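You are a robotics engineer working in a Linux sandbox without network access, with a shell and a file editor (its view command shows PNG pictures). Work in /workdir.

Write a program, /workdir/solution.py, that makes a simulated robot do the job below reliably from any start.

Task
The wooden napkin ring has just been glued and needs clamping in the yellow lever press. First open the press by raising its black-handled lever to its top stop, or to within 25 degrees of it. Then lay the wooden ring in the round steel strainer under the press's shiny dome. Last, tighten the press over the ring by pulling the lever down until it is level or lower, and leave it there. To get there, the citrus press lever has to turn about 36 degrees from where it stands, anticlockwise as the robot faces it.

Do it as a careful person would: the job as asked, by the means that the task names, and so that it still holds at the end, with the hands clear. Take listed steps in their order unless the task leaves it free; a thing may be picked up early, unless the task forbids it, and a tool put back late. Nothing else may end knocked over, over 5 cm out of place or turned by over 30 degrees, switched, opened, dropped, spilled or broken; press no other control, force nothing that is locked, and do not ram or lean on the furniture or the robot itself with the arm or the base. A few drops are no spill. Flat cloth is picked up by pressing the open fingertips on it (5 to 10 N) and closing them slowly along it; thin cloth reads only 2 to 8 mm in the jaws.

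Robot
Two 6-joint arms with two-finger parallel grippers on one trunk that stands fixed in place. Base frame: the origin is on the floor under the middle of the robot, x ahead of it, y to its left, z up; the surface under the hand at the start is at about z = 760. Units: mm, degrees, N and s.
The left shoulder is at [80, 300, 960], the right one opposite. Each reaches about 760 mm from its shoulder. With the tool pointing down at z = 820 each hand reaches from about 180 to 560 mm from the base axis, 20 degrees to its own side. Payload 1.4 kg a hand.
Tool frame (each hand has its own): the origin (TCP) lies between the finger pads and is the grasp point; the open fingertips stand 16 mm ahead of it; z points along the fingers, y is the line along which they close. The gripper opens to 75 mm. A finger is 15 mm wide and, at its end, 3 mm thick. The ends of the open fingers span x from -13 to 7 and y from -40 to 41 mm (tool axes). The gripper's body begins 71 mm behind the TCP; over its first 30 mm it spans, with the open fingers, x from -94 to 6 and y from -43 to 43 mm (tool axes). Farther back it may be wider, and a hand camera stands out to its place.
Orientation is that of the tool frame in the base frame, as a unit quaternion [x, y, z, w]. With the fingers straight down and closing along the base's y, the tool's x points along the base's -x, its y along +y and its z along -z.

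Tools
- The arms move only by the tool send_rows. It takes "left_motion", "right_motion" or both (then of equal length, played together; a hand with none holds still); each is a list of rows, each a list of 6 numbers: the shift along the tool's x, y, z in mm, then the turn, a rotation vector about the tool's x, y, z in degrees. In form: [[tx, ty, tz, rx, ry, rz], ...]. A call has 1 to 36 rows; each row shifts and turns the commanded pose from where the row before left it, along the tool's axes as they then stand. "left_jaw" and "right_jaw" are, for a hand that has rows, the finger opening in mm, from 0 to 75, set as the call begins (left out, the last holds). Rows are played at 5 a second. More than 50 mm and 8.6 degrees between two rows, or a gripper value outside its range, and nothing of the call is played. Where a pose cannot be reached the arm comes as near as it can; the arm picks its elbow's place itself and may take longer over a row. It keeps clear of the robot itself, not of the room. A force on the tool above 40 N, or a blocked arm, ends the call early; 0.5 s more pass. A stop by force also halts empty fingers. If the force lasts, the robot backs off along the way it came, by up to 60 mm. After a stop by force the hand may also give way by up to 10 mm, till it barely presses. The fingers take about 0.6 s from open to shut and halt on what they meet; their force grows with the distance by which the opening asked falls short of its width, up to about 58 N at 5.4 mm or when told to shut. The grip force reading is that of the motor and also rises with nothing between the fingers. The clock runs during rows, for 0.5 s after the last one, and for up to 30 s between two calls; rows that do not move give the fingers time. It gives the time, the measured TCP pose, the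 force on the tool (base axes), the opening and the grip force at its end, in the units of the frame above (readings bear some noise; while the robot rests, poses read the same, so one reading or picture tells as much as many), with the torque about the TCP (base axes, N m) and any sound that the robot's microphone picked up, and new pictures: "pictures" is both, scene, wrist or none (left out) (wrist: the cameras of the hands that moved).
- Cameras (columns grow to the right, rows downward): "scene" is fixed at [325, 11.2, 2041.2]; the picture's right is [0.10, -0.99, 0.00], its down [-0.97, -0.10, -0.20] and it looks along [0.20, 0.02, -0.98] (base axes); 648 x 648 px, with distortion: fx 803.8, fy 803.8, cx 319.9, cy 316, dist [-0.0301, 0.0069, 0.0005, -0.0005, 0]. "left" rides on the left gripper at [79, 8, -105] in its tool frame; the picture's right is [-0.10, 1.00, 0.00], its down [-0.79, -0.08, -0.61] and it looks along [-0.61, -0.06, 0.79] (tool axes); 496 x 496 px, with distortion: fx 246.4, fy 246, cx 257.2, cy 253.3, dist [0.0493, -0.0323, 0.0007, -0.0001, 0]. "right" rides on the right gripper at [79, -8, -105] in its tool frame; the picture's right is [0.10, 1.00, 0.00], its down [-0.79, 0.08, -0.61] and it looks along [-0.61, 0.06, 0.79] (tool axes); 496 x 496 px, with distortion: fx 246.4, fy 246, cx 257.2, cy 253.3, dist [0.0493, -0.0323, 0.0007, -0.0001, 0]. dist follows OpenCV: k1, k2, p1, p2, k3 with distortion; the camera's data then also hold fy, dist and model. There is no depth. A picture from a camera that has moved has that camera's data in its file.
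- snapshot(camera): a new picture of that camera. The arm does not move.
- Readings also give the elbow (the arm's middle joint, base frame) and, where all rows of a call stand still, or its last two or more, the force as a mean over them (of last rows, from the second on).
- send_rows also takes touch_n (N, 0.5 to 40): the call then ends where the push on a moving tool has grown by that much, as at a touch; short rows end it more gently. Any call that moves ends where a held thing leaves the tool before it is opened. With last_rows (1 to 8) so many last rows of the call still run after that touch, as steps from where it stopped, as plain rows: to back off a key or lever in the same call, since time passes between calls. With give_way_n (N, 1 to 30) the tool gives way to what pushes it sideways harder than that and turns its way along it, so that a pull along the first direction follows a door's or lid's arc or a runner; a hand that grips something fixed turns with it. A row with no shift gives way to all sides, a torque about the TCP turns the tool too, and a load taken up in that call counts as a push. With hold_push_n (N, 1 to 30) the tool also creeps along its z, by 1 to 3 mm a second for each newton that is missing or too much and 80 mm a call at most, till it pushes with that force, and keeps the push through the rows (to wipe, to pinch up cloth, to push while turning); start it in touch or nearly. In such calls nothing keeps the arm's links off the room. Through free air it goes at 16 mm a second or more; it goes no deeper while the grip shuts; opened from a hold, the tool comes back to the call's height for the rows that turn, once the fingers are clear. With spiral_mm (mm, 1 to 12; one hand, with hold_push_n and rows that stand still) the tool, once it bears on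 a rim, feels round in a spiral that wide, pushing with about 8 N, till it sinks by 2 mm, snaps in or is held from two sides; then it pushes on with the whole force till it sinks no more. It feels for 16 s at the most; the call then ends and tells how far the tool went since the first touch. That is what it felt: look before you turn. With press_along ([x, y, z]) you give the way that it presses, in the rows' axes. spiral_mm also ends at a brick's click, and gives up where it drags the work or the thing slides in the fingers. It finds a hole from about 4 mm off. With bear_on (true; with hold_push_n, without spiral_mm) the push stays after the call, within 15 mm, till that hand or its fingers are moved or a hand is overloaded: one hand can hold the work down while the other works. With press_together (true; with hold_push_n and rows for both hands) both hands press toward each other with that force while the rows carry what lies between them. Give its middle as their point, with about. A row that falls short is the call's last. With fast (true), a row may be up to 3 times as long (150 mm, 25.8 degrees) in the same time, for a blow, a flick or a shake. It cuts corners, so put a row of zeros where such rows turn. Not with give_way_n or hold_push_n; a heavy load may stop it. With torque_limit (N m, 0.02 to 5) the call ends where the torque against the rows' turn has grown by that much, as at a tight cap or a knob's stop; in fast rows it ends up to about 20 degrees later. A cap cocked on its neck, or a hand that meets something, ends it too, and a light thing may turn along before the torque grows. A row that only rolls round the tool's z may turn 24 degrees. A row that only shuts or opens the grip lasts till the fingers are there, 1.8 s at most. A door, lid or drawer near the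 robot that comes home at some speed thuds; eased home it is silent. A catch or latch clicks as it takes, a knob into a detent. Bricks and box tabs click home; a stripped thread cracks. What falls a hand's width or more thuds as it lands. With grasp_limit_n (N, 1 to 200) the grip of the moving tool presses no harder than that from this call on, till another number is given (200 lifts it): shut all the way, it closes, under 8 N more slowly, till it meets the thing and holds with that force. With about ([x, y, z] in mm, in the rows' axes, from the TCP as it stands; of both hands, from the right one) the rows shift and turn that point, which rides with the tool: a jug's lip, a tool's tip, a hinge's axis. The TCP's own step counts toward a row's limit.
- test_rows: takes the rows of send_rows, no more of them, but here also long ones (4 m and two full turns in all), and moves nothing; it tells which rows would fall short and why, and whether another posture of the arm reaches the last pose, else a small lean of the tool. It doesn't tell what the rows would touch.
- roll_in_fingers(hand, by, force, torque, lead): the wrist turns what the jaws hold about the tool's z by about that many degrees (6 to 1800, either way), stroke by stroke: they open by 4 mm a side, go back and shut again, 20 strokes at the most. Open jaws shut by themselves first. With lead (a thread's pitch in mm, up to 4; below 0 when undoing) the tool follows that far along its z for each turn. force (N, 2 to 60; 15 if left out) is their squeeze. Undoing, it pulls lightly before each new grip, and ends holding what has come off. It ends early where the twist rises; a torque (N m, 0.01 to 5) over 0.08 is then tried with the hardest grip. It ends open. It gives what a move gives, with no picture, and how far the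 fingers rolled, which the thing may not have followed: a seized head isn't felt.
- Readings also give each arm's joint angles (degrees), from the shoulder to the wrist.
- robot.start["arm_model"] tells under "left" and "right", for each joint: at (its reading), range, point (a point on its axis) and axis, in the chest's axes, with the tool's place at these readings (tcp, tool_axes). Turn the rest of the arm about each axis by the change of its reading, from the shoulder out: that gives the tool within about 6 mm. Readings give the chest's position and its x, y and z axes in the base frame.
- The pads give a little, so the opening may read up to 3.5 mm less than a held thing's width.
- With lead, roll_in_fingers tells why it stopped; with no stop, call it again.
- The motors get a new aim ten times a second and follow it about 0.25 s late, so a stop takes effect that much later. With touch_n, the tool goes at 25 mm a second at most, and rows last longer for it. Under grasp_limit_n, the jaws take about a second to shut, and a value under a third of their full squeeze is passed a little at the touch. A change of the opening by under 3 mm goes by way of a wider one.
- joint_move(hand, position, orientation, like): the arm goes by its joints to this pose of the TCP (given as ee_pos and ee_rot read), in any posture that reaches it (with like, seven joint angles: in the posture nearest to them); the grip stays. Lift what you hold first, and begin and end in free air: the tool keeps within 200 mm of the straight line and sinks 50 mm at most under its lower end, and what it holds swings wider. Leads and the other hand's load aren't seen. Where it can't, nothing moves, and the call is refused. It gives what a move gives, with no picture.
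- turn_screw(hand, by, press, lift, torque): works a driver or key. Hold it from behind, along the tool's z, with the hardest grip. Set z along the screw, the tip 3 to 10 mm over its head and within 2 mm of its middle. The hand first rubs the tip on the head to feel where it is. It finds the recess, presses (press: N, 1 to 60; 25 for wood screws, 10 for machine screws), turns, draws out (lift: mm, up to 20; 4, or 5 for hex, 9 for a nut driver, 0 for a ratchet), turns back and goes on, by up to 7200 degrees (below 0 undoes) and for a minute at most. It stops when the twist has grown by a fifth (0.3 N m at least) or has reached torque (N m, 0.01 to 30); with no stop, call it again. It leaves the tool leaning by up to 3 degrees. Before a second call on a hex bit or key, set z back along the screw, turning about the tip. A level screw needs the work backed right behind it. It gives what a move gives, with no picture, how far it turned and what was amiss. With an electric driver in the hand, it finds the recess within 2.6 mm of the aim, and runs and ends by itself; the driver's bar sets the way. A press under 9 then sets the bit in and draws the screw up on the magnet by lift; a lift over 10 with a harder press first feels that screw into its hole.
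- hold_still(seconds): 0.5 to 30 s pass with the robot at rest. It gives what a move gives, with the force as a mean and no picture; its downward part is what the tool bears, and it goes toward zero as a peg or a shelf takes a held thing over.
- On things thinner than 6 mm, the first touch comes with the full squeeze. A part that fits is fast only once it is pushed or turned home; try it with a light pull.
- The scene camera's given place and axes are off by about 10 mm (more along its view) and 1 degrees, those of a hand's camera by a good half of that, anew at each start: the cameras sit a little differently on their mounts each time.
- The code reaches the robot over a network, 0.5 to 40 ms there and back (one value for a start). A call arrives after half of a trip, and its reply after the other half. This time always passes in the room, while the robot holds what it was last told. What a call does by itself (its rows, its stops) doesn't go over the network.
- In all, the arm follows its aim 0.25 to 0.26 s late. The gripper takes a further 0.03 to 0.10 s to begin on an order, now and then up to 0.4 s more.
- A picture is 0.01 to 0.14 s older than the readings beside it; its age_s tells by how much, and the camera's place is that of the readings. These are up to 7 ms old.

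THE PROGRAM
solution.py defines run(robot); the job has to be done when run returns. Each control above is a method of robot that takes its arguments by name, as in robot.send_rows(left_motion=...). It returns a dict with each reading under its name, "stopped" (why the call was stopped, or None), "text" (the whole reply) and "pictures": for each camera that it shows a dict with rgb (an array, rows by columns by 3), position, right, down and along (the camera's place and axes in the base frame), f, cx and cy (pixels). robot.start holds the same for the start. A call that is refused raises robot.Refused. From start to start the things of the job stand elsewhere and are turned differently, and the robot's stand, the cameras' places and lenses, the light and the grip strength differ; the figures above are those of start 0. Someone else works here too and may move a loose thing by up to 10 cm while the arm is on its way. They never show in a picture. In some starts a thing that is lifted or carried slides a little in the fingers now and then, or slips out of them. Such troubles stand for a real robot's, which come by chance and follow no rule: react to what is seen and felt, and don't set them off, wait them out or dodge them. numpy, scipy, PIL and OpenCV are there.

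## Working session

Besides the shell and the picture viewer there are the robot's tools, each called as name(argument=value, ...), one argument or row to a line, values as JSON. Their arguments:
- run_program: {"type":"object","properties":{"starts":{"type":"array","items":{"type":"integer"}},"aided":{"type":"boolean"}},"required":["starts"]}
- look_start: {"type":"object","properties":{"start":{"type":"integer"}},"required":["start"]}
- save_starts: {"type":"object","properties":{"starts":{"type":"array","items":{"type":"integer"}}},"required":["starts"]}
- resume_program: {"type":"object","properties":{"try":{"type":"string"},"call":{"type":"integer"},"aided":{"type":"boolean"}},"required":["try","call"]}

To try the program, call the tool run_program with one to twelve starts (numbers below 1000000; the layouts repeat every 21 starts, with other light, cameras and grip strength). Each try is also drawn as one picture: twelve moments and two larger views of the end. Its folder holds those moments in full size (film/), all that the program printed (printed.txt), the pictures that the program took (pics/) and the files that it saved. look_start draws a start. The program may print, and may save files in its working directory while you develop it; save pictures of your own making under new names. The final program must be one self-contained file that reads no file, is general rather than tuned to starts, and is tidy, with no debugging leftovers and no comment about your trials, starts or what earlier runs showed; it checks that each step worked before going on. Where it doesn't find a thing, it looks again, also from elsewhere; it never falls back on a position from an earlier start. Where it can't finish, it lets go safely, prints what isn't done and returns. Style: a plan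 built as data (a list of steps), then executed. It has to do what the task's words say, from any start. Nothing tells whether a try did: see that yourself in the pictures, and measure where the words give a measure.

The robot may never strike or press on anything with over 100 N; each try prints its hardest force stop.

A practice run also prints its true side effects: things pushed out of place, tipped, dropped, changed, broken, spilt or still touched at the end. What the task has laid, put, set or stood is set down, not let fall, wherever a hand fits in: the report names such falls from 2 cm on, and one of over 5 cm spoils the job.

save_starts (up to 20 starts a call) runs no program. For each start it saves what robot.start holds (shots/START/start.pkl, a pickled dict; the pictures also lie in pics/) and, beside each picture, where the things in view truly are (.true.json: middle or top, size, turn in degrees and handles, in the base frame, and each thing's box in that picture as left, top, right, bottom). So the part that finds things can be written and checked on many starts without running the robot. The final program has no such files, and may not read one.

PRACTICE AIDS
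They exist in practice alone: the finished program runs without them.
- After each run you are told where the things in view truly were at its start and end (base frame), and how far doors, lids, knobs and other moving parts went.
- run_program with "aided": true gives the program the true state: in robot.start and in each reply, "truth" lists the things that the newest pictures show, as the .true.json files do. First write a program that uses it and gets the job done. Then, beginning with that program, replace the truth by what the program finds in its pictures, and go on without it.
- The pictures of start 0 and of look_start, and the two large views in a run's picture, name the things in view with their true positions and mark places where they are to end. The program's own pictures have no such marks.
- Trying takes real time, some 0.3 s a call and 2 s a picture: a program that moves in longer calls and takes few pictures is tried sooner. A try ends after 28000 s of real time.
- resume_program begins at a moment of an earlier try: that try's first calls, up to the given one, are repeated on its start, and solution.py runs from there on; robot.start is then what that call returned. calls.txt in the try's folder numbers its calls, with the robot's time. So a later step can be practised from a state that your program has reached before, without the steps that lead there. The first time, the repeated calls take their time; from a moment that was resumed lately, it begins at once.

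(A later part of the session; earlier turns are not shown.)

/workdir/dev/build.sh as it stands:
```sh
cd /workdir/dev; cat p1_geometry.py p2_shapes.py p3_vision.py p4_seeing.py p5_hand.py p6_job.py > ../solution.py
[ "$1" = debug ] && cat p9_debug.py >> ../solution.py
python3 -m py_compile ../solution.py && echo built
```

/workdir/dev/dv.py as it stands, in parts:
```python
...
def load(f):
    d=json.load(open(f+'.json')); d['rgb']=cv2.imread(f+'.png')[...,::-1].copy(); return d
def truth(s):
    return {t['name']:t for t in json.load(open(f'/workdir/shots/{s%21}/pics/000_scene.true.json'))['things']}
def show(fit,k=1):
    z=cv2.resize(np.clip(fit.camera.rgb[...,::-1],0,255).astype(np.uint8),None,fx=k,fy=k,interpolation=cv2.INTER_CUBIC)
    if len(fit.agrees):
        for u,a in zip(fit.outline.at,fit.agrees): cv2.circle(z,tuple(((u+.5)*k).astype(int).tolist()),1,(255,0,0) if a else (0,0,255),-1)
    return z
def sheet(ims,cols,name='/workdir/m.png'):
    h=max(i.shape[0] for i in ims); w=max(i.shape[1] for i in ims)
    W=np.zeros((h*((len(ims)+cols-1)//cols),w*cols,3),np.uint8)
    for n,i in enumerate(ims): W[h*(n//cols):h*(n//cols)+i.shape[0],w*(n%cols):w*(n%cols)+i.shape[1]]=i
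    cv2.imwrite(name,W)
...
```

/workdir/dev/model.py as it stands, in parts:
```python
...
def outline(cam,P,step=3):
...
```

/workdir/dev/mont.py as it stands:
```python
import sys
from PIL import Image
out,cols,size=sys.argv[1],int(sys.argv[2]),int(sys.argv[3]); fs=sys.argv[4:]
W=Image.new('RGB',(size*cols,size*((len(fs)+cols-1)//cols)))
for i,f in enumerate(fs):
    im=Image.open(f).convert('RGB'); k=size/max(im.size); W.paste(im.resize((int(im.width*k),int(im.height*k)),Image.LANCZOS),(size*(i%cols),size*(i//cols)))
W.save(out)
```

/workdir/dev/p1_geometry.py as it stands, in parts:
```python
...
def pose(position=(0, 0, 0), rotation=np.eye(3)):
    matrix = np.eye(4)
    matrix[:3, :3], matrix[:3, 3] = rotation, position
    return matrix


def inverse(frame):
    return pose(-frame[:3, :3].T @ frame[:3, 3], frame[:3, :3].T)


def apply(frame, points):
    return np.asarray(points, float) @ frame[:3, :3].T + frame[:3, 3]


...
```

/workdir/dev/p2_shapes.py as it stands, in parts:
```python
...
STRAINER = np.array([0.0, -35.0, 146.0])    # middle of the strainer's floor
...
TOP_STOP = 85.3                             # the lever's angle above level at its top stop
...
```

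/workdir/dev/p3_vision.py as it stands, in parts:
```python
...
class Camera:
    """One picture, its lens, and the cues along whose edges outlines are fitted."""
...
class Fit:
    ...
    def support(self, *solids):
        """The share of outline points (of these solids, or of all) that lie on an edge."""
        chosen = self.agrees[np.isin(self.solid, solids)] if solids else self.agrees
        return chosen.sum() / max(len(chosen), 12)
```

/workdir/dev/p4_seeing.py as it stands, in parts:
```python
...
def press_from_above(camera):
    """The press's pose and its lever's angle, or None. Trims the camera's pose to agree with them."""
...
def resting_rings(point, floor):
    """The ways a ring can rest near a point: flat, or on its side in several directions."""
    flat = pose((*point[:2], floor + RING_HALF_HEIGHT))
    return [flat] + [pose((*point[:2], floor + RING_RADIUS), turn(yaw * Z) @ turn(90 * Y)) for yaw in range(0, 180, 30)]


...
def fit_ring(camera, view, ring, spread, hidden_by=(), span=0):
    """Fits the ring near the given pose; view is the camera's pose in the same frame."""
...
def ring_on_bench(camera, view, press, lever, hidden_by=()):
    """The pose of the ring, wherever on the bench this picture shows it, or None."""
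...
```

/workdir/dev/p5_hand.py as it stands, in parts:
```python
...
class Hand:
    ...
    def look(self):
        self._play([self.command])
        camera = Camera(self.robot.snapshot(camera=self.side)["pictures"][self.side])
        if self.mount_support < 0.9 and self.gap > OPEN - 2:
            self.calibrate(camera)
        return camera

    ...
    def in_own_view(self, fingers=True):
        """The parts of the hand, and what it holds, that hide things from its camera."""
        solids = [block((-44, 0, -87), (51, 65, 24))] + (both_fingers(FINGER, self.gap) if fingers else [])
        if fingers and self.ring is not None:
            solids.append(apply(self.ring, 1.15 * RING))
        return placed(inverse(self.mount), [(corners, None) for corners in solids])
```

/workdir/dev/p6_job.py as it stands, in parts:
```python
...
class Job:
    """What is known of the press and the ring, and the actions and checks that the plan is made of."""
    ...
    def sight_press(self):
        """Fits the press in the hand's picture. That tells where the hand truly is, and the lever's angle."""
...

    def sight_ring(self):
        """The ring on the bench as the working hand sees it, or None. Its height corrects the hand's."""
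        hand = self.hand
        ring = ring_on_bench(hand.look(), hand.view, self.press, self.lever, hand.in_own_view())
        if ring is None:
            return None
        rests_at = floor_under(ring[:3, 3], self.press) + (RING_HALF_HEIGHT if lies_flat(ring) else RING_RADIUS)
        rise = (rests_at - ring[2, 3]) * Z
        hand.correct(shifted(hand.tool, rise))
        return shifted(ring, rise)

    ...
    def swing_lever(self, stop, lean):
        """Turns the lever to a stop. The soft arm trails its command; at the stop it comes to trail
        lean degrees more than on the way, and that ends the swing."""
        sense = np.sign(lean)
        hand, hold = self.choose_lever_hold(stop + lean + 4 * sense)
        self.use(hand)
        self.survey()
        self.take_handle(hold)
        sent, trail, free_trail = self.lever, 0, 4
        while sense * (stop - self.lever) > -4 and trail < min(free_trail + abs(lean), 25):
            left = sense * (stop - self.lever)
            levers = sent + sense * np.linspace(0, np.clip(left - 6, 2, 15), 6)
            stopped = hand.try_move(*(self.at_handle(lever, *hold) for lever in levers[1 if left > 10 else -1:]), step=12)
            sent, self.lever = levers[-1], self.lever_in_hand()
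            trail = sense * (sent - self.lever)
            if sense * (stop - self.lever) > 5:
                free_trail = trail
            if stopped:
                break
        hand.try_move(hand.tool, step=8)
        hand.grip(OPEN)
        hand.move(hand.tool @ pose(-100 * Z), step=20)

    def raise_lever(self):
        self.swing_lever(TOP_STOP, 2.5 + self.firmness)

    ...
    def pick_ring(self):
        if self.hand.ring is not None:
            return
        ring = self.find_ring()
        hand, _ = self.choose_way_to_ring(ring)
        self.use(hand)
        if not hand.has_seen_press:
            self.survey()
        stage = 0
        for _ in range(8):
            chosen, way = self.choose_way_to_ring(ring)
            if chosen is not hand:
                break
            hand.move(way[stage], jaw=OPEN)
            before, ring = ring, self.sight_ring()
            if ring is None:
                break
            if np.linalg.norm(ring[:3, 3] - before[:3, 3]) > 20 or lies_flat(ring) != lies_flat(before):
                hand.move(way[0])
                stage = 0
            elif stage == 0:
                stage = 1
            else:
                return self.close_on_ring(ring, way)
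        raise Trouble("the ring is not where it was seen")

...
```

run_program(
  starts=[0],
)

```text
start 0: the program ran to its end; ended at 161 s after 118 calls; force stops 0; side effects: none; picture: runs/007_start0/film.png
truly, at the start (base frame, mm): citrus press lever middle [597.0, 24.0, 1202.0], turned to 46.3 degrees (shut 0.0, open 100.0); napkin ring middle [489.0, -201.0, 774.0], turned 70.0 degrees; shop towel middle [457.0, 273.0, 769.0], its own corners [[499.0, 294.0, 761.0], [517.0, 375.0, 762.0], [345.0, 301.0, 748.0], [394.0, 182.0, 762.0]], 60% lying open; gray battery pack middle [550.0, 500.0, 789.0], turned -95.0 degrees; citrus press middle [557.0, 50.0, 952.0], turned 0.0 degrees; hose clamp middle [657.0, -177.0, 766.0], turned 90.0 degrees; press cup middle [557.0, 44.0, 1001.0], slid to 51.0 (shut 0.0, open 110.0); fan rotor middle [720.0, -370.0, 935.0], turned to 0.0 degrees (shut 0.0, open 360.0); axial fan middle [720.0, -380.0, 930.0], turned -180.0 degrees; teal battery pack middle [540.0, 650.0, 789.0], turned -95.0 degrees; axial fan dial middle [720.0, -380.0, 1109.0], turned to 0.0 degrees (shut 0.0, open 90.0)
truly, at the end (base frame, mm): citrus press lever middle [597.0, 115.0, 1249.0], turned to 0.0 degrees (shut 0.0, open 100.0); napkin ring middle [489.0, -201.0, 774.0], turned 70.0 degrees; press strainer top [557.0, 15.0, 906.0], turned 0.0 degrees; shop towel middle [457.0, 273.0, 769.0], its own corners [[499.0, 294.0, 761.0], [517.0, 375.0, 762.0], [345.0, 301.0, 748.0], [394.0, 182.0, 762.0]], 60% lying open; gray battery pack middle [550.0, 500.0, 789.0], turned -95.0 degrees
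truly, parts that move: citrus press lever turns from 0 (shut) to 100 (open) degrees: 46.3 at the start, -0 to 46.3 on the way, 0 at the end; press cup slides from 0 (shut) to 110 (open) mm: 51 at the start, -0 to 51 on the way, 0 at the end; fan rotor turns from 0 (shut) to 360 (open) degrees: 0 at the start, 0 to 0 on the way, 0 at the end; axial fan dial turns from 0 (shut) to 90 (open) degrees: 0 at the start, 0 to 0 on the way, 0 at the end
done: move the hands out of the way
done: find the press
done: raise the lever to its top stop
trouble with 'pick up the ring': the ring is not where it was seen
trouble with 'pick up the ring': the ring is not where it was seen
trouble with 'pick up the ring': the ring is not where it was seen
trouble with 'pick up the ring': the ring is not where it was seen
trouble with 'pick up the ring': the ring is not where it was seen
trouble with 'pick up the ring': the ring is not where it was seen
not done: pick up the ring; lay the ring in the strainer; pull the lever down to level or lower; move the hands clear
```

```bash
cd /workdir/runs/007_start0; sed -n 12,62p log.txt | cut -c1-230; python3 /workdir/dev/mont.py /workdir/m.png 4 480 fit03.jpg fit04.jpg fit05.jpg fit06.jpg
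```

```text
13 take_handle l t25.1 n 3 [ 601.6  -13.4 1260.4] lag [-2.  -1.8  2.4] 0.4 F [-1.9  1.5  0.4] gap 24.3 {'grasp_limit_n': 12, 'left_jaw': 0.0} 
14 swing_lever l t26.6 n 5 [ 602.8    1.8 1276.3] lag [  1.1 -19.1 -16.8] 5.8 F [ 4.1 -7.9  3.1] gap 25.8  
     sent 54.4 read 46.5 trail 7.9
15 swing_lever l t28.1 n 5 [ 601.7   46.6 1309.2] lag [ -0.1 -15.7  -6.4] 4.4 F [ 9.2 -7.6  7.2] gap 25.7  
     sent 69.4 read 64.1 trail 5.2
16 swing_lever l t29.7 n 5 [ 600.7   97.6 1326.8] lag [ -1.3 -10.5   0.3] 3.3 F [ 9.  -8.1  8.5] gap 25.7  
     sent 84.4 read 81.2 trail 3.2
17 swing_lever l t30.4 n 1 [ 600.9  104.  1327.6] lag [ -1.2 -10.3   0.6] 3.2 F [ 3.6 -4.1  3.6] gap 25.7  
     sent 86.4 read 83.2 trail 3.2
18 swing_lever l t31.2 n 1 [ 601.1  110.9 1328.4] lag [-1.  -9.7  1.1] 3.2 F [ 1.9 -5.   4.2] gap 25.7  
     sent 88.4 read 85.4 trail 3.0
19 swing_lever l t31.9 n 1 [ 600.8  115.5 1328.8] lag [ -1.3 -11.4   1.4] 3.7 F [ 4.4 -6.   5.7] gap 25.8  
     sent 90.4 read 86.9 trail 3.5
20 swing_lever l t33.2 n 1 [ 600.9  115.4 1328.7] lag [ -1.3 -17.8   1.5] 4.8 F [ 7.7 -5.9  7. ] gap 26.7  
     sent 92.4 read 86.9 trail 5.4
21 swing_lever l t34.5 n 1 [ 601.1  115.2 1328.5] lag [ -1.1 -24.3   1.7] 6.0 F [ 6.8 -7.6  6. ] gap 27.9  
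     sent 94.4 read 87.0 trail 7.4
22 swing_lever l t35.8 n 1 [ 600.8  114.9 1328.2] lag [ -1.4 -30.8   2. ] 7.3 F [ 4.4 -6.6  2.1] gap 29.1  
     sent 96.4 read 87.0 trail 9.4
23 swing_lever l t37.2 n 4 [ 600.5  112.1 1327.5] lag [-0.3 -2.8 -0.7] 1.6 F [-2.7  0.1 -1.2] gap 28.2  
24 swing_lever l t38.7 n 3 [ 600.5  112.4 1327.4] lag [-0.3 -2.5 -0.8] 0.6 F [-2.7  0.5 -2.7] gap 75.0 {'grasp_limit_n': 25, 'left_jaw': 75.0} 
25 swing_lever l t40.5 n 6 [ 509.   120.2 1295.6] lag [ 3.5 -4.4 -3.1] 0.7 F [2.2 0.2 0.8] gap 75.0  
26 survey l t43.5 n 10 [ 385.6   95.2 1165.9] lag [-1.   1.9  1.7] 0.5 F [-4.   3.  -7.8] gap 75.0  
27 sight_press l t44.2 n 1 [ 385.6   95.1 1165.9] lag [-1.   1.8  1.7] 0.6 F [-2.4  2.  -4.4] gap 75.0  
  > 3 sight_press left sup 0.8 n 2 H 0.0 off [ 12.9  11.6 -12.3] skew [-3.4  3.4 -0.4] lever 85.3 ret True held None 
29 find_ring l t47.7 n 13 [ 238.7  406.4 1034.4] lag [ 1.6 -2.   2.1] 0.7 F [ 1.3 -1.6  4. ] gap 75.0 {'left_jaw': 75.0} 
31 use l t48.9 n 1 [ 238.6  406.5 1034.3] lag [ 1.5 -1.9  2. ] 0.7 F [ 0.6 -1.2  2.2] gap 75.0  
32 survey r t52.2 n 12 [ 456.2 -161.8 1139.6] lag [-2.  -4.4 -0.4] 0.6 F [-6.9 -2.1 -7.4] gap 75.0  
33 sight_press r t53.0 n 1 [ 456.2 -161.7 1139.6] lag [-2.  -4.3 -0.4] 0.6 F [-3.6 -1.  -4.7] gap 75.0  
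  > 4 sight_press right sup 0.91 n 2 H 0.0 off [ 8.3 -3.4  0.1] skew [-0.  -0.3  1. ] lever 84.9 ret True held None 
35 pick_ring r t55.8 n 9 [ 429.7 -239.2  891.2] lag [-1.  -1.1  5.9] 0.6 F [1.9 1.7 1.9] gap 75.0 {'right_jaw': 75.0} 
36 sight_ring r t56.5 n 1 [ 429.6 -239.2  891. ] lag [-1.1 -1.1  5.7] 0.6 F [0.2 0.9 1.4] gap 75.0  
  > 5 sight_ring right sup 1.0 n 7 H 0.0 off [ 8.3 -3.4  1.3] skew [-0.  -0.3  1. ] lever 84.9 ret (array([ -67.9, -255.6,   14. ]), array([-0., -0.,  1.])) held None 
38 pick_ring r t58.2 n 3 [ 458.3 -222.9  820.4] lag [1.2 2.5 4.7] 0.6 F [ 2.9 -0.2  1. ] gap 75.0 {'right_jaw': 75.0} 
39 sight_ring r t59.0 n 1 [ 457.7 -223.5  820.1] lag [0.6 1.9 4.4] 0.6 F [-0.2 -0.1  1.6] gap 75.0  
  > 6 sight_ring right sup 0.55 n 28 H 0.0 off [ 8.3 -3.4  1.3] skew [-0.  -0.3  1. ] lever 84.9 ret None held None 
41 back_off r t60.6 n 3 [ 457.6 -223.5  820. ] lag [0.5 1.9 4.3] 0.6 F [0.7 0.2 1.1] gap 75.0 {'grasp_limit_n': 25, 'right_jaw': 75.0} 
42 back_off r t63.0 n 9 [ 404.6 -260.8  882.6] lag [3.8 1.6 0.6] 0.3 F [ 5.4  0.2 -1.1] gap 75.0  
43 back_off r t65.3 n 9 [ 241.2 -416.3 1018.3] lag [-0.5  0.3 -0.4] 0.3 F [ 0.   2.9 -3.3] gap 75.0 {'right_jaw': 75.0} 
45 find_ring r t67.7 n 1 [ 246.4 -419.  1019.3] lag [-3.6  1.  -0.7] 0.9 F [-1.7  0.9 -2.9] gap 75.0 {'right_jaw': 75.0} 
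47 survey r t71.4 n 12 [ 444.2 -160.5 1138.4] lag [-1.7 -2.1 -1.6] 0.6 F [-7.  -0.7 -6.3] gap 75.0  
48 sight_press r t72.1 n 1 [ 444.2 -160.5 1138.4] lag [-1.7 -2.1 -1.6] 0.6 F [-4.8 -1.5 -4.4] gap 75.0  
  > 7 sight_press right sup 0.92 n 2 H 0.0 off [-4.7 -2.   1.3] skew [-0.1 -0.   0.9] lever 85.8 ret True held None 
50 pick_ring r t75.1 n 9 [ 430.3 -238.   887.5] lag [0.5 2.  3.5] 0.6 F [-0.5  1.1  1.6] gap 75.0 {'right_jaw': 75.0} 
51 sight_ring r t75.9 n 1 [ 430.2 -238.   887.5] lag [0.4 2.  3.5] 0.7 F [0.4 0.1 0.3] gap 75.0  
  > 8 sight_ring right sup 1.0 n 7 H 0.0 off [-4.7 -2.   2. ] skew [-0.1 -0.   0.9] lever 85.8 ret (array([ -67. , -254.7,   14. ]), array([-0., -0.,  1.])) held None 
53 pick_ring r t77.4 n 3 [ 458.  -222.2  818.8] lag [1.4 3.4 3.8] 0.8 F [ 0.  -0.8  3.9] gap 75.0 {'right_jaw': 75.0} 
54 sight_ring r t78.2 n 1 [ 458.  -222.4  818.8] lag [1.4 3.2 3.8] 0.8 F [0.4 1.2 2.4] gap 75.0  
  > 9 sight_ring right sup 0.59 n 28 H 0.0 off [-4.7 -2.   2. ] skew [-0.1 -0.   0.9] lever 85.8 ret None held None 
56 back_off r t79.8 n 3 [ 457.8 -222.4  818.4] lag [1.2 3.2 3.4] 0.8 F [-0.6  0.   2.2] gap 75.0 {'grasp_limit_n': 25, 'right_jaw': 75.0} 
57 back_off r t82.1 n 9 [ 405.2 -261.5  879.8] lag [ 4.5  0.2 -0. ] 0.2 F [ 3.6  0.8 -1.9] gap 75.0  
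```

View /workdir/m.png

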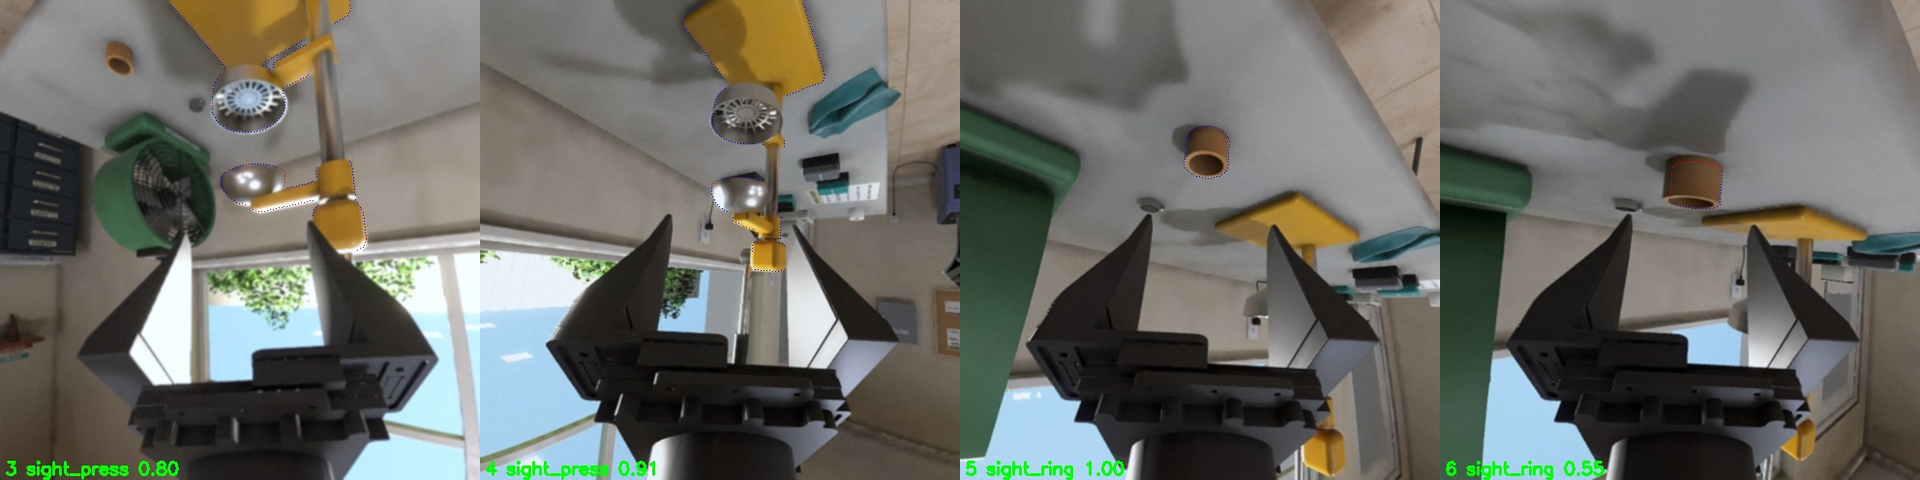

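```bash
cd /workdir/dev; python3 - <<'E'
s=open('p6_job.py').read()
a=s.index("    def sight_ring"); b=s.index("        if ring is None:\n            return None\n        rests_at")
new='''    def sight_ring(self, expected=None):
        """The ring on the bench as the working hand sees it, or None. Its height corrects the hand's."""
        hand = self.hand
        camera, ring = hand.look(), None
        if expected is not None:
            fit = fit_ring(camera, hand.view, expected, [8, 8, 7, 1, 1, 10], hand.in_own_view(), span=30)
            ring = fit.ring if fit.support() > 0.8 else None
        if ring is None:
            ring = ring_on_bench(camera, hand.view, self.press, self.lever, hand.in_own_view())
'''
s=s[:a]+new+s[b:]
s=s.replace("before, ring = ring, self.sight_ring()","before, ring = ring, self.sight_ring(ring)")
s=s.replace('''            if sense * (stop - self.lever) > 5:
                free_trail = trail
''','''            free_trail = trail if sense * (stop - self.lever) > 5 else min(free_trail, trail)
''').replace("self.swing_lever(TOP_STOP, 2.5 + self.firmness)","self.swing_lever(TOP_STOP, 3 + self.firmness)")
open('p6_job.py','w').write(s)
E
bash build.sh debug
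```

```text
built
```

run_program(
  starts=[0],
)

```text
start 0: the program ran to its end; ended at 152 s after 125 calls; force stops 0; side effects: none; picture: runs/008_start0/film.png
truly, at the start (base frame, mm): citrus press lever middle [597.0, 24.0, 1202.0], turned to 46.3 degrees (shut 0.0, open 100.0); napkin ring middle [489.0, -201.0, 774.0], turned 70.0 degrees; shop towel middle [457.0, 273.0, 769.0], its own corners [[499.0, 294.0, 761.0], [517.0, 375.0, 762.0], [345.0, 301.0, 748.0], [394.0, 182.0, 762.0]], 60% lying open; gray battery pack middle [550.0, 500.0, 789.0], turned -95.0 degrees; citrus press middle [557.0, 50.0, 952.0], turned 0.0 degrees; hose clamp middle [657.0, -177.0, 766.0], turned 90.0 degrees; press cup middle [557.0, 44.0, 1001.0], slid to 51.0 (shut 0.0, open 110.0); fan rotor middle [720.0, -370.0, 935.0], turned to 0.0 degrees (shut 0.0, open 360.0); axial fan middle [720.0, -380.0, 930.0], turned -180.0 degrees; teal battery pack middle [540.0, 650.0, 789.0], turned -95.0 degrees; axial fan dial middle [720.0, -380.0, 1109.0], turned to 0.0 degrees (shut 0.0, open 90.0)
truly, at the end (base frame, mm): citrus press lever middle [597.0, 115.0, 1249.0], turned to 0.0 degrees (shut 0.0, open 100.0); napkin ring middle [556.0, 4.0, 920.0], turned 84.0 degrees; press strainer top [557.0, 15.0, 906.0], turned 0.0 degrees; shop towel middle [457.0, 273.0, 769.0], its own corners [[499.0, 294.0, 761.0], [517.0, 375.0, 762.0], [345.0, 301.0, 748.0], [394.0, 182.0, 762.0]], 60% lying open; gray battery pack middle [550.0, 500.0, 789.0], turned -95.0 degrees; teal battery pack middle [540.0, 650.0, 789.0], turned -95.0 degrees
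truly, parts that move: citrus press lever turns from 0 (shut) to 100 (open) degrees: 46.3 at the start, -0 to 46.3 on the way, 0 at the end; press cup slides from 0 (shut) to 110 (open) mm: 51 at the start, -0 to 51 on the way, 0 at the end; fan rotor turns from 0 (shut) to 360 (open) degrees: 0 at the start, 0 to 0 on the way, 0 at the end; axial fan dial turns from 0 (shut) to 90 (open) degrees: 0 at the start, 0 to 0 on the way, 0 at the end
done: move the hands out of the way
done: find the press
done: raise the lever to its top stop
done: pick up the ring
trouble with 'lay the ring in the strainer': its check failed
trouble with 'pick up the ring': no hand can get at the ring
trouble with 'pick up the ring': no hand can get at the ring
trouble with 'pick up the ring': no hand can get at the ring
trouble with 'pick up the ring': no hand can get at the ring
trouble with 'pick up the ring': no hand can get at the ring
trouble with 'pick up the ring': no hand can get at the ring
not done: pick up the ring; lay the ring in the strainer; pull the lever down to level or lower; move the hands clear
```

```bash
cd /workdir/runs/008_start0; sed -n '/sight_ring/,$p' log.txt | head -52 | cut -c1-240; python3 /workdir/dev/mont.py /workdir/m.png 4 480 fit0[6-9].jpg fit1[0-4].jpg
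```

```text
35 sight_ring r t57.9 n 1 [ 432.5 -236.   891.8] lag [2.1 2.3 6.3] 1.0 F [0.2 0.5 1.4] gap 75.0  
  > 5 sight_ring right sup 1.0 n 1 H 0.0 off [ 8.7 -3.1  1.3] skew [ 0.  -0.3  0.9] lever 84.9 ret (array([ -67.6, -255.5,   14. ]), array([ 0., -0.,  1.])) held None 
37 pick_ring r t59.5 n 3 [ 458.8 -225.4  819.7] lag [1.6 0.2 4. ] 0.7 F [0.7 1.3 3.9] gap 75.0 {'right_jaw': 75.0} 
38 sight_ring r t60.2 n 1 [ 458.1 -225.4  818.9] lag [0.9 0.2 3.2] 0.6 F [0.4 0.7 2.7] gap 75.0  
  > 6 sight_ring right sup 1.0 n 1 H 0.0 off [ 8.7 -3.1  1.2] skew [ 0.  -0.3  0.9] lever 84.9 ret (array([ -67.1, -253.4,   14. ]), array([0., 0., 1.])) held None 
40 close_on_ring r t61.9 n 5 [ 476.5 -208.1  788.1] lag [-3.2 -0.3  0. ] 0.3 F [-3.  -0.6  3.4] gap 68.0 {'right_jaw': 68.0} 
41 close_on_ring r t63.3 n 4 [ 493.6 -200.1  783.6] lag [-0.1  0.3  2.8] 0.3 F [ 0.6 -0.3  3.8] gap 68.0  
42 close_on_ring r t64.0 n 1 [ 491.9 -200.6  782.5] lag [1.2 0.5 4.6] 0.4 F [-1.2  0.1  1.1] gap 68.0  
43 close_on_ring r t64.8 n 1 [ 491.8 -200.9  780.5] lag [2.5 0.3 4.3] 0.4 F [ 0.6 -0.1  1.6] gap 68.0  
44 close_on_ring r t67.3 n 3 [ 491.7 -200.5  780.4] lag [2.4 0.7 4.2] 0.4 F [-0.6 -0.7  1.9] gap 40.1 {'grasp_limit_n': 25, 'right_jaw': 0.0} 
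45 close_on_ring r t68.7 n 4 [ 487.7 -200.5  814.2] lag [-4.   0.  -6.2] 1.0 F [-0.5 -0.7 -2.6] gap 40.1  
46 sight_held_ring r t69.4 n 1 [ 487.7 -200.5  814.2] lag [-4.   0.  -6.2] 1.0 F [ 0.3 -0.6 -3.1] gap 40.1  
  > 7 sight_held_ring right sup 0.98 n 3 H 0.0 off [ 8.7 -3.1  1.2] skew [ 0.  -0.3  0.9] lever 84.9 ret None held (array([6. , 0.5, 2.4]), 40.1) 
48 lay_ring r t72.6 n 12 [ 484.5 -106.8  990.3] lag [-0.6  2.8 -9.5] 1.0 F [ 2.   1.5 -1.3] gap 40.1  
49 sight_held_ring r t73.3 n 1 [ 484.5 -106.9  990.3] lag [-0.6  2.7 -9.5] 1.0 F [ 0.9  0.3 -2.1] gap 40.1  
  > 8 sight_held_ring right sup 0.85 n 3 H 0.0 off [ 8.7 -3.1  1.2] skew [ 0.  -0.3  0.9] lever 84.9 ret None held (array([ 6.3, -0.2,  2.6]), 39.0) 
51 sight_press r t74.2 n 1 [ 484.6 -106.9  990.3] lag [-0.5  2.7 -9.5] 1.0 F [ 0.8  0.1 -1.4] gap 40.1  
  > 9 sight_press right sup 0.96 n 2 H 0.0 off [ 8.7 -0.9 -1.8] skew [-0.2 -0.2  0.4] lever 86.1 ret True held (array([ 6.3, -0.2,  2.6]), 39.0) 
53 lay_ring r t76.0 n 4 [513.3 -69.8 971.7] lag [ 2.4 -1.   4.3] 0.7 F [ 1.1 -0.6  2.7] gap 40.1  
54 sight_press r t76.8 n 1 [513.2 -69.7 971.7] lag [ 2.3 -0.9  4.3] 0.6 F [ 0.5 -0.2  2.6] gap 40.1  
  > 10 sight_press right sup 0.75 n 9 H 0.0 off [ 8.7 -0.9 -1.8] skew [-0.2 -0.2  0.4] lever 86.1 ret False held (array([ 6.3, -0.2,  2.6]), 39.0) 
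56 sight_held_ring r t78.1 n 1 [513.1 -69.6 971.6] lag [ 2.2 -0.8  4.2] 0.7 F [-0.1 -1.3  2.2] gap 40.1  
  > 11 sight_held_ring right sup 0.91 n 3 H 0.0 off [ 8.7 -0.9 -1.8] skew [-0.2 -0.2  0.4] lever 86.1 ret None held (array([ 6. , -0.7,  2.5]), 39.8) 
58 lay_ring r t79.1 n 1 [510.2 -66.9 967.2] lag [2.6 0.4 4. ] 0.7 F [-1.6 -0.8 -0.9] gap 40.1  
59 lay_ring r t82.6 n 8 [543.1  -4.9 963.7] lag [-1.9 -1.1  0.3] 0.8 F [-4.8 -3.2 -0.1] gap 40.1 {'touch_n': 15} 
60 lay_ring r t83.4 n 1 [548.1  -3.1 968.6] lag [-1.4 -0.8  1.5] 0.6 F [-3.7 -3.2 -0.1] gap 40.1 {'touch_n': 15} 
61 sight_held_ring r t84.1 n 1 [548.1  -3.1 968.7] lag [-1.4 -0.8  1.6] 0.7 F [-3.7 -2.   0.4] gap 40.1  
  > 12 sight_held_ring right sup 0.88 n 3 H 0.0 off [ 8.7 -0.9 -1.8] skew [-0.2 -0.2  0.4] lever 86.1 ret None held (array([ 5.6, -0.5,  3. ]), 40.0) 
63 lay_ring r t86.2 n 7 [552.6   1.8 939.6] lag [ 0.2 -1.   4.1] 0.3 F [ 0.7 -0.8  3.7] gap 40.1 {'touch_n': 8} 
64 lay_ring r t87.0 n 1 [552.2   2.7 939.1] lag [ 1.3 -0.4  6.1] 0.3 F [1.8 0.1 1.7] gap 40.1 {'touch_n': 8} 
65 lay_ring r t88.1 n 3 [551.9   2.5 938.6] lag [ 1.  -0.6  5.6] 0.3 F [0.9 0.3 1.3] gap 54.1 {'grasp_limit_n': 25, 'right_jaw': 54.0} 
66 lay_ring r t91.2 n 13 [511.5 -65.2 963.3] lag [ 1.7  3.  -4.1] 0.4 F [ 4.4  1.5 -2.1] gap 54.1  
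67 lay_ring r t92.6 n 4 [ 484.5 -109.   995.9] lag [-0.6  2.8 -6.9] 1.3 F [ 2.9  1.9 -1.4] gap 75.0 {'right_jaw': 75.0} 
68 survey r t94.7 n 6 [ 447.8 -155.2 1142.8] lag [-1.8  1.3  1. ] 0.4 F [-7.4 -0.2 -7.9] gap 75.0  
69 sight_press r t95.4 n 1 [ 447.5 -155.4 1143.6] lag [-2.1  1.1  1.8] 0.4 F [-4.   0.9 -5.1] gap 75.0  
  > 13 sight_press right sup 0.92 n 2 H 0.0 off [ 9.1 -0.5  0.1] skew [-0.3 -0.2  0.7] lever 85.2 ret True held None 
71 ring_is_in r t96.6 n 1 [ 447.6 -155.4 1143.7] lag [-2.   1.1  1.9] 0.4 F [-4.4  1.  -4.4] gap 75.0  
73 back_off r t98.0 n 3 [ 447.6 -155.4 1143.7] lag [-2.   1.1  1.9] 0.4 F [-5.4 -0.6 -4.4] gap 75.0 {'grasp_limit_n': 25, 'right_jaw': 75.0} 
74 back_off r t100.9 n 12 [ 242.1 -422.  1021.2] lag [ 1.2 -2.5  1.3] 0.3 F [ 2.9 -0.4  3.5] gap 75.0 {'right_jaw': 75.0} 
76 find_ring r t103.4 n 1 [ 249.7 -420.8 1019.6] lag [-0.3 -0.8 -0.4] 0.4 F [-0.7  0.2  0.3] gap 75.0 {'right_jaw': 75.0} 
78 back_off r t105.2 n 3 [ 249.7 -420.8 1019.6] lag [-0.3 -0.8 -0.4] 0.4 F [-0.9 -1.2  0.1] gap 75.0 {'grasp_limit_n': 25, 'right_jaw': 75.0} 
79 back_off r t106.0 n 1 [ 249.8 -420.8 1019.6] lag [-0.2 -0.8 -0.4] 0.4 F [-0.8 -1.2  0.4] gap 75.0 {'right_jaw': 75.0} 
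81 find_ring r t108.5 n 1 [ 249.8 -420.8 1019.6] lag [-0.2 -0.8 -0.4] 0.4 F [-0.9 -0.6 -0.2] gap 75.0 {'right_jaw': 75.0} 
83 back_off r t110.2 n 3 [ 249.8 -420.8 1019.6] lag [-0.2 -0.8 -0.4] 0.4 F [-0.4 -0.2  0.1] gap 75.0 {'grasp_limit_n': 25, 'right_jaw': 75.0} 
84 back_off r t110.9 n 1 [ 249.8 -420.8 1019.6] lag [-0.2 -0.8 -0.4] 0.4 F [-1.3 -0.3  0.2] gap 75.0 {'right_jaw': 75.0} 
86 find_ring r t113.3 n 1 [ 249.8 -420.8 1019.6] lag [-0.2 -0.8 -0.4] 0.4 F [-1.1  0.2  0.2] gap 75.0 {'right_jaw': 75.0} 
89 back_off r t115.4 n 3 [ 249.9 -420.8 1019.6] lag [-0.1 -0.8 -0.4] 0.4 F [-0.4  0.1  0.3] gap 75.0 {'grasp_limit_n': 25, 'right_jaw': 75.0} 
90 back_off r t116.2 n 1 [ 249.9 -420.8 1019.6] lag [-0.1 -0.8 -0.4] 0.4 F [-0.1  0.2  0. ] gap 75.0 {'right_jaw': 75.0} 
92 find_ring r t119.2 n 1 [ 249.9 -420.8 1019.6] lag [-0.1 -0.8 -0.4] 0.4 F [-1.6 -0.2 -0.6] gap 75.0 {'right_jaw': 75.0} 
95 find_ring r t121.7 n 5 [ 310.5 -301.4  997.9] lag [ 0.4 -1.4 -2.1] 0.6 F [-2.6 -1.9 -0.7] gap 75.0  
96 sight_ring r t122.5 n 1 [ 310.5 -301.3  997.9] lag [ 0.4 -1.3 -2.1] 0.6 F [-2.6 -0.3 -3.3] gap 75.0  
  > 14 sight_ring right sup 0.42 n 28 H 0.0 off [0. 0. 0.] skew [0. 0. 0.] lever 85.4 ret None held None 
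```

View /workdir/m.png

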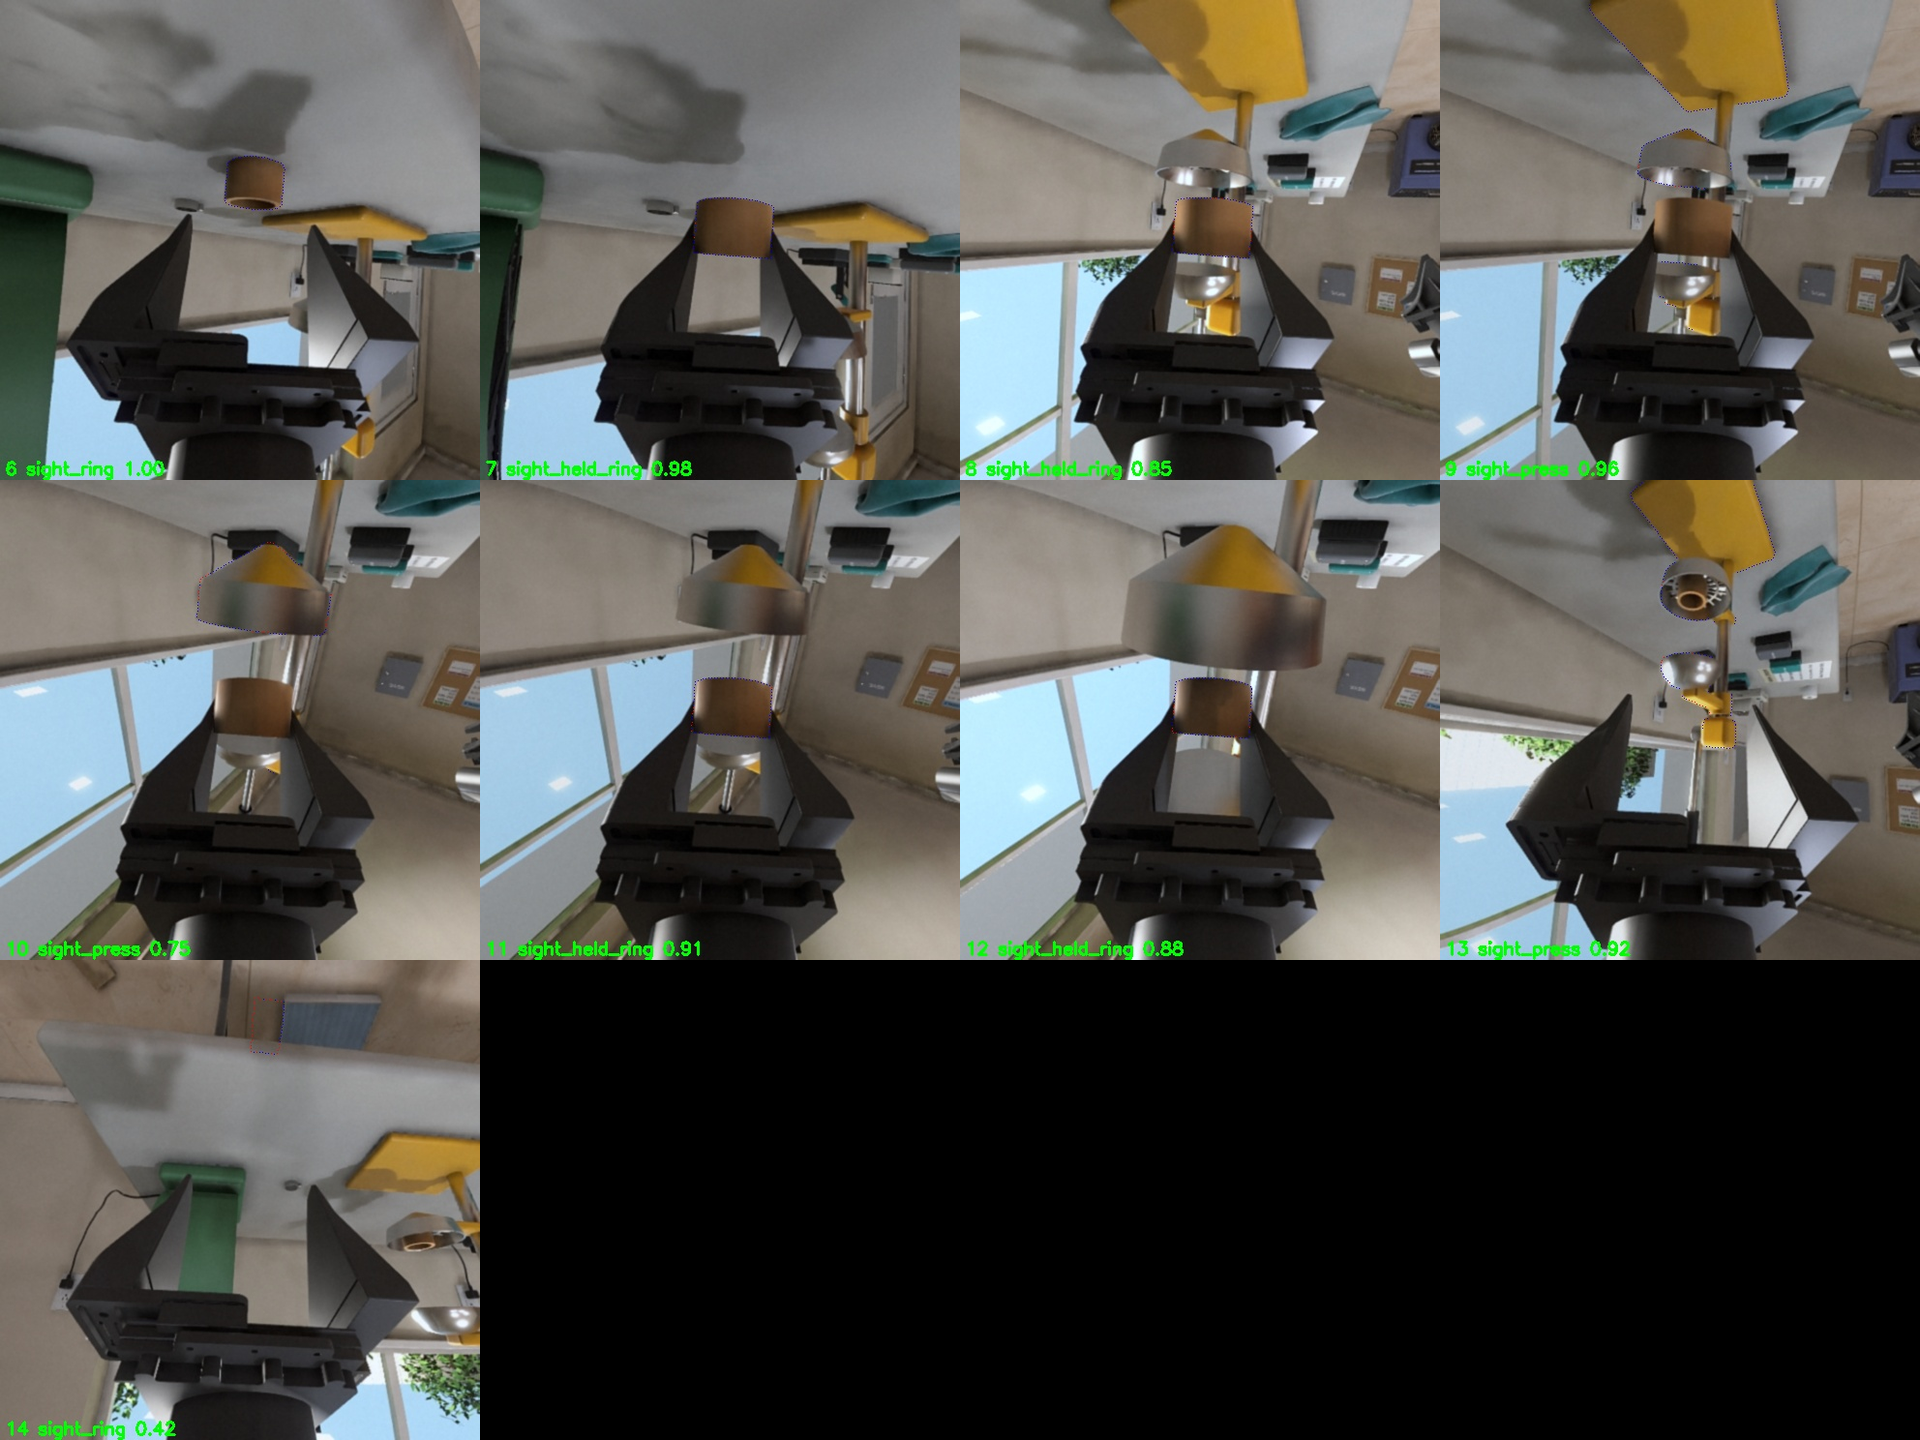

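```bash
cd /workdir/dev
ls ../runs/008_start0/pics | tr '\n' ' ' | sed 's/[0-9]*_[a-z]*.json//g'; cat > t13.py <<'E'
for f in ('p1_geometry','p2_shapes','p3_vision','p4_seeing','p5_hand','p6_job','dv'): exec(open(f+'.py').read())
class R: pass
P=sorted(glob.glob('../runs/008_start0/pics/*.png'))
r=R(); r.start=pickle.load(open(f'../shots/0/start.pkl','rb')); T=truth(0)
j=Job(r); j.press=pose((557,50,760)); j.lever=85; h=j.hand
rights=[p for p in P if 'right' in p]; print(rights[10:14])
c=Camera(load(rights[11][:-4])); M0=inverse(h.reading)@h.lens.pose; h.reading=c.pose@inverse(M0); h.look=lambda:c
print(j.sight_press()); floor=apply(j.press,STRAINER); ims=[]
for ring in resting_rings(floor,floor[2]):
    f=fit_ring(c,h.view,ring,[10,10,2,2,2,15],h.in_own_view(),span=25); print(f.ring[:3,3]-floor,f.support()); ims.append(show(f,5)[300:800,1050:1550])
w=np.clip(c.cues['wood']*400+50,0,255).astype(np.uint8); ims[2]=cv2.cvtColor(cv2.resize(w,None,fx=5,fy=5),cv2.COLOR_GRAY2BGR)[300:800,1050:1550]
ims=ims[:3]
sc=[p for p in P if 'scene' in p]
c=Camera(load(sc[4][:-4])); pr,lv=press_from_above(c); ring=ring_on_bench(c,c.pose,pr,lv); print(None if ring is None else ring[:3,3]-pr[:3,3], ring)
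f=fit_ring(c,c.pose,ring,[1,1,1,1,1,1]); u=f.outline.at.mean(0).astype(int)*5; print(f.support()); ims.append(show(f,5)[u[1]-250:u[1]+250,u[0]-250:u[0]+250])
sheet(ims,4)
E
python3 t13.py
```

```text
 000_left.png  000_right.png  000_scene.png  004_scene.png  009_left.png  012_left.png  034_left.png  037_scene.png  042_right.png  045_right.png  049_right.png  058_right.png  062_right.png  064_right.png  067_right.png  070_right.png  076_right.png  085_right.png  088_right.png  091_scene.png  093_scene.png  096_scene.png  098_scene.png  101_scene.png  103_scene.png  104_scene.png  107_scene.png  109_scene.png  110_scene.png  113_right.png  116_right.png  120_right.png  124_left.png  128_left.png  131_left.png  135_scene.png  137_scene.png  140_scene.png  142_scene.png ['../runs/008_start0/pics/085_right.png', '../runs/008_start0/pics/088_right.png', '../runs/008_start0/pics/113_right.png', '../runs/008_start0/pics/116_right.png']
True
[ 7.3 14.9 14.9] 0.5833333333333334
[-0.2  4.9 22.3] 0.6111111111111112
[-0.6  3.  22. ] 0.42105263157894735
[ 0.6  4.3 22. ] 0.5675675675675675
[-0.8  3.8 22. ] 0.5526315789473685
[ 6.4  4.7 22.2] 0.4722222222222222
[-0.6  5.9 22.3] 0.6571428571428571
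[60.8 66.3 41.4] [[ -0.    0.    1.  616.3]
 [  0.    1.   -0.  118.6]
 [ -1.    0.   -0.  801.4]
 [  0.    0.    0.    1. ]]
0.6451612903225806
```

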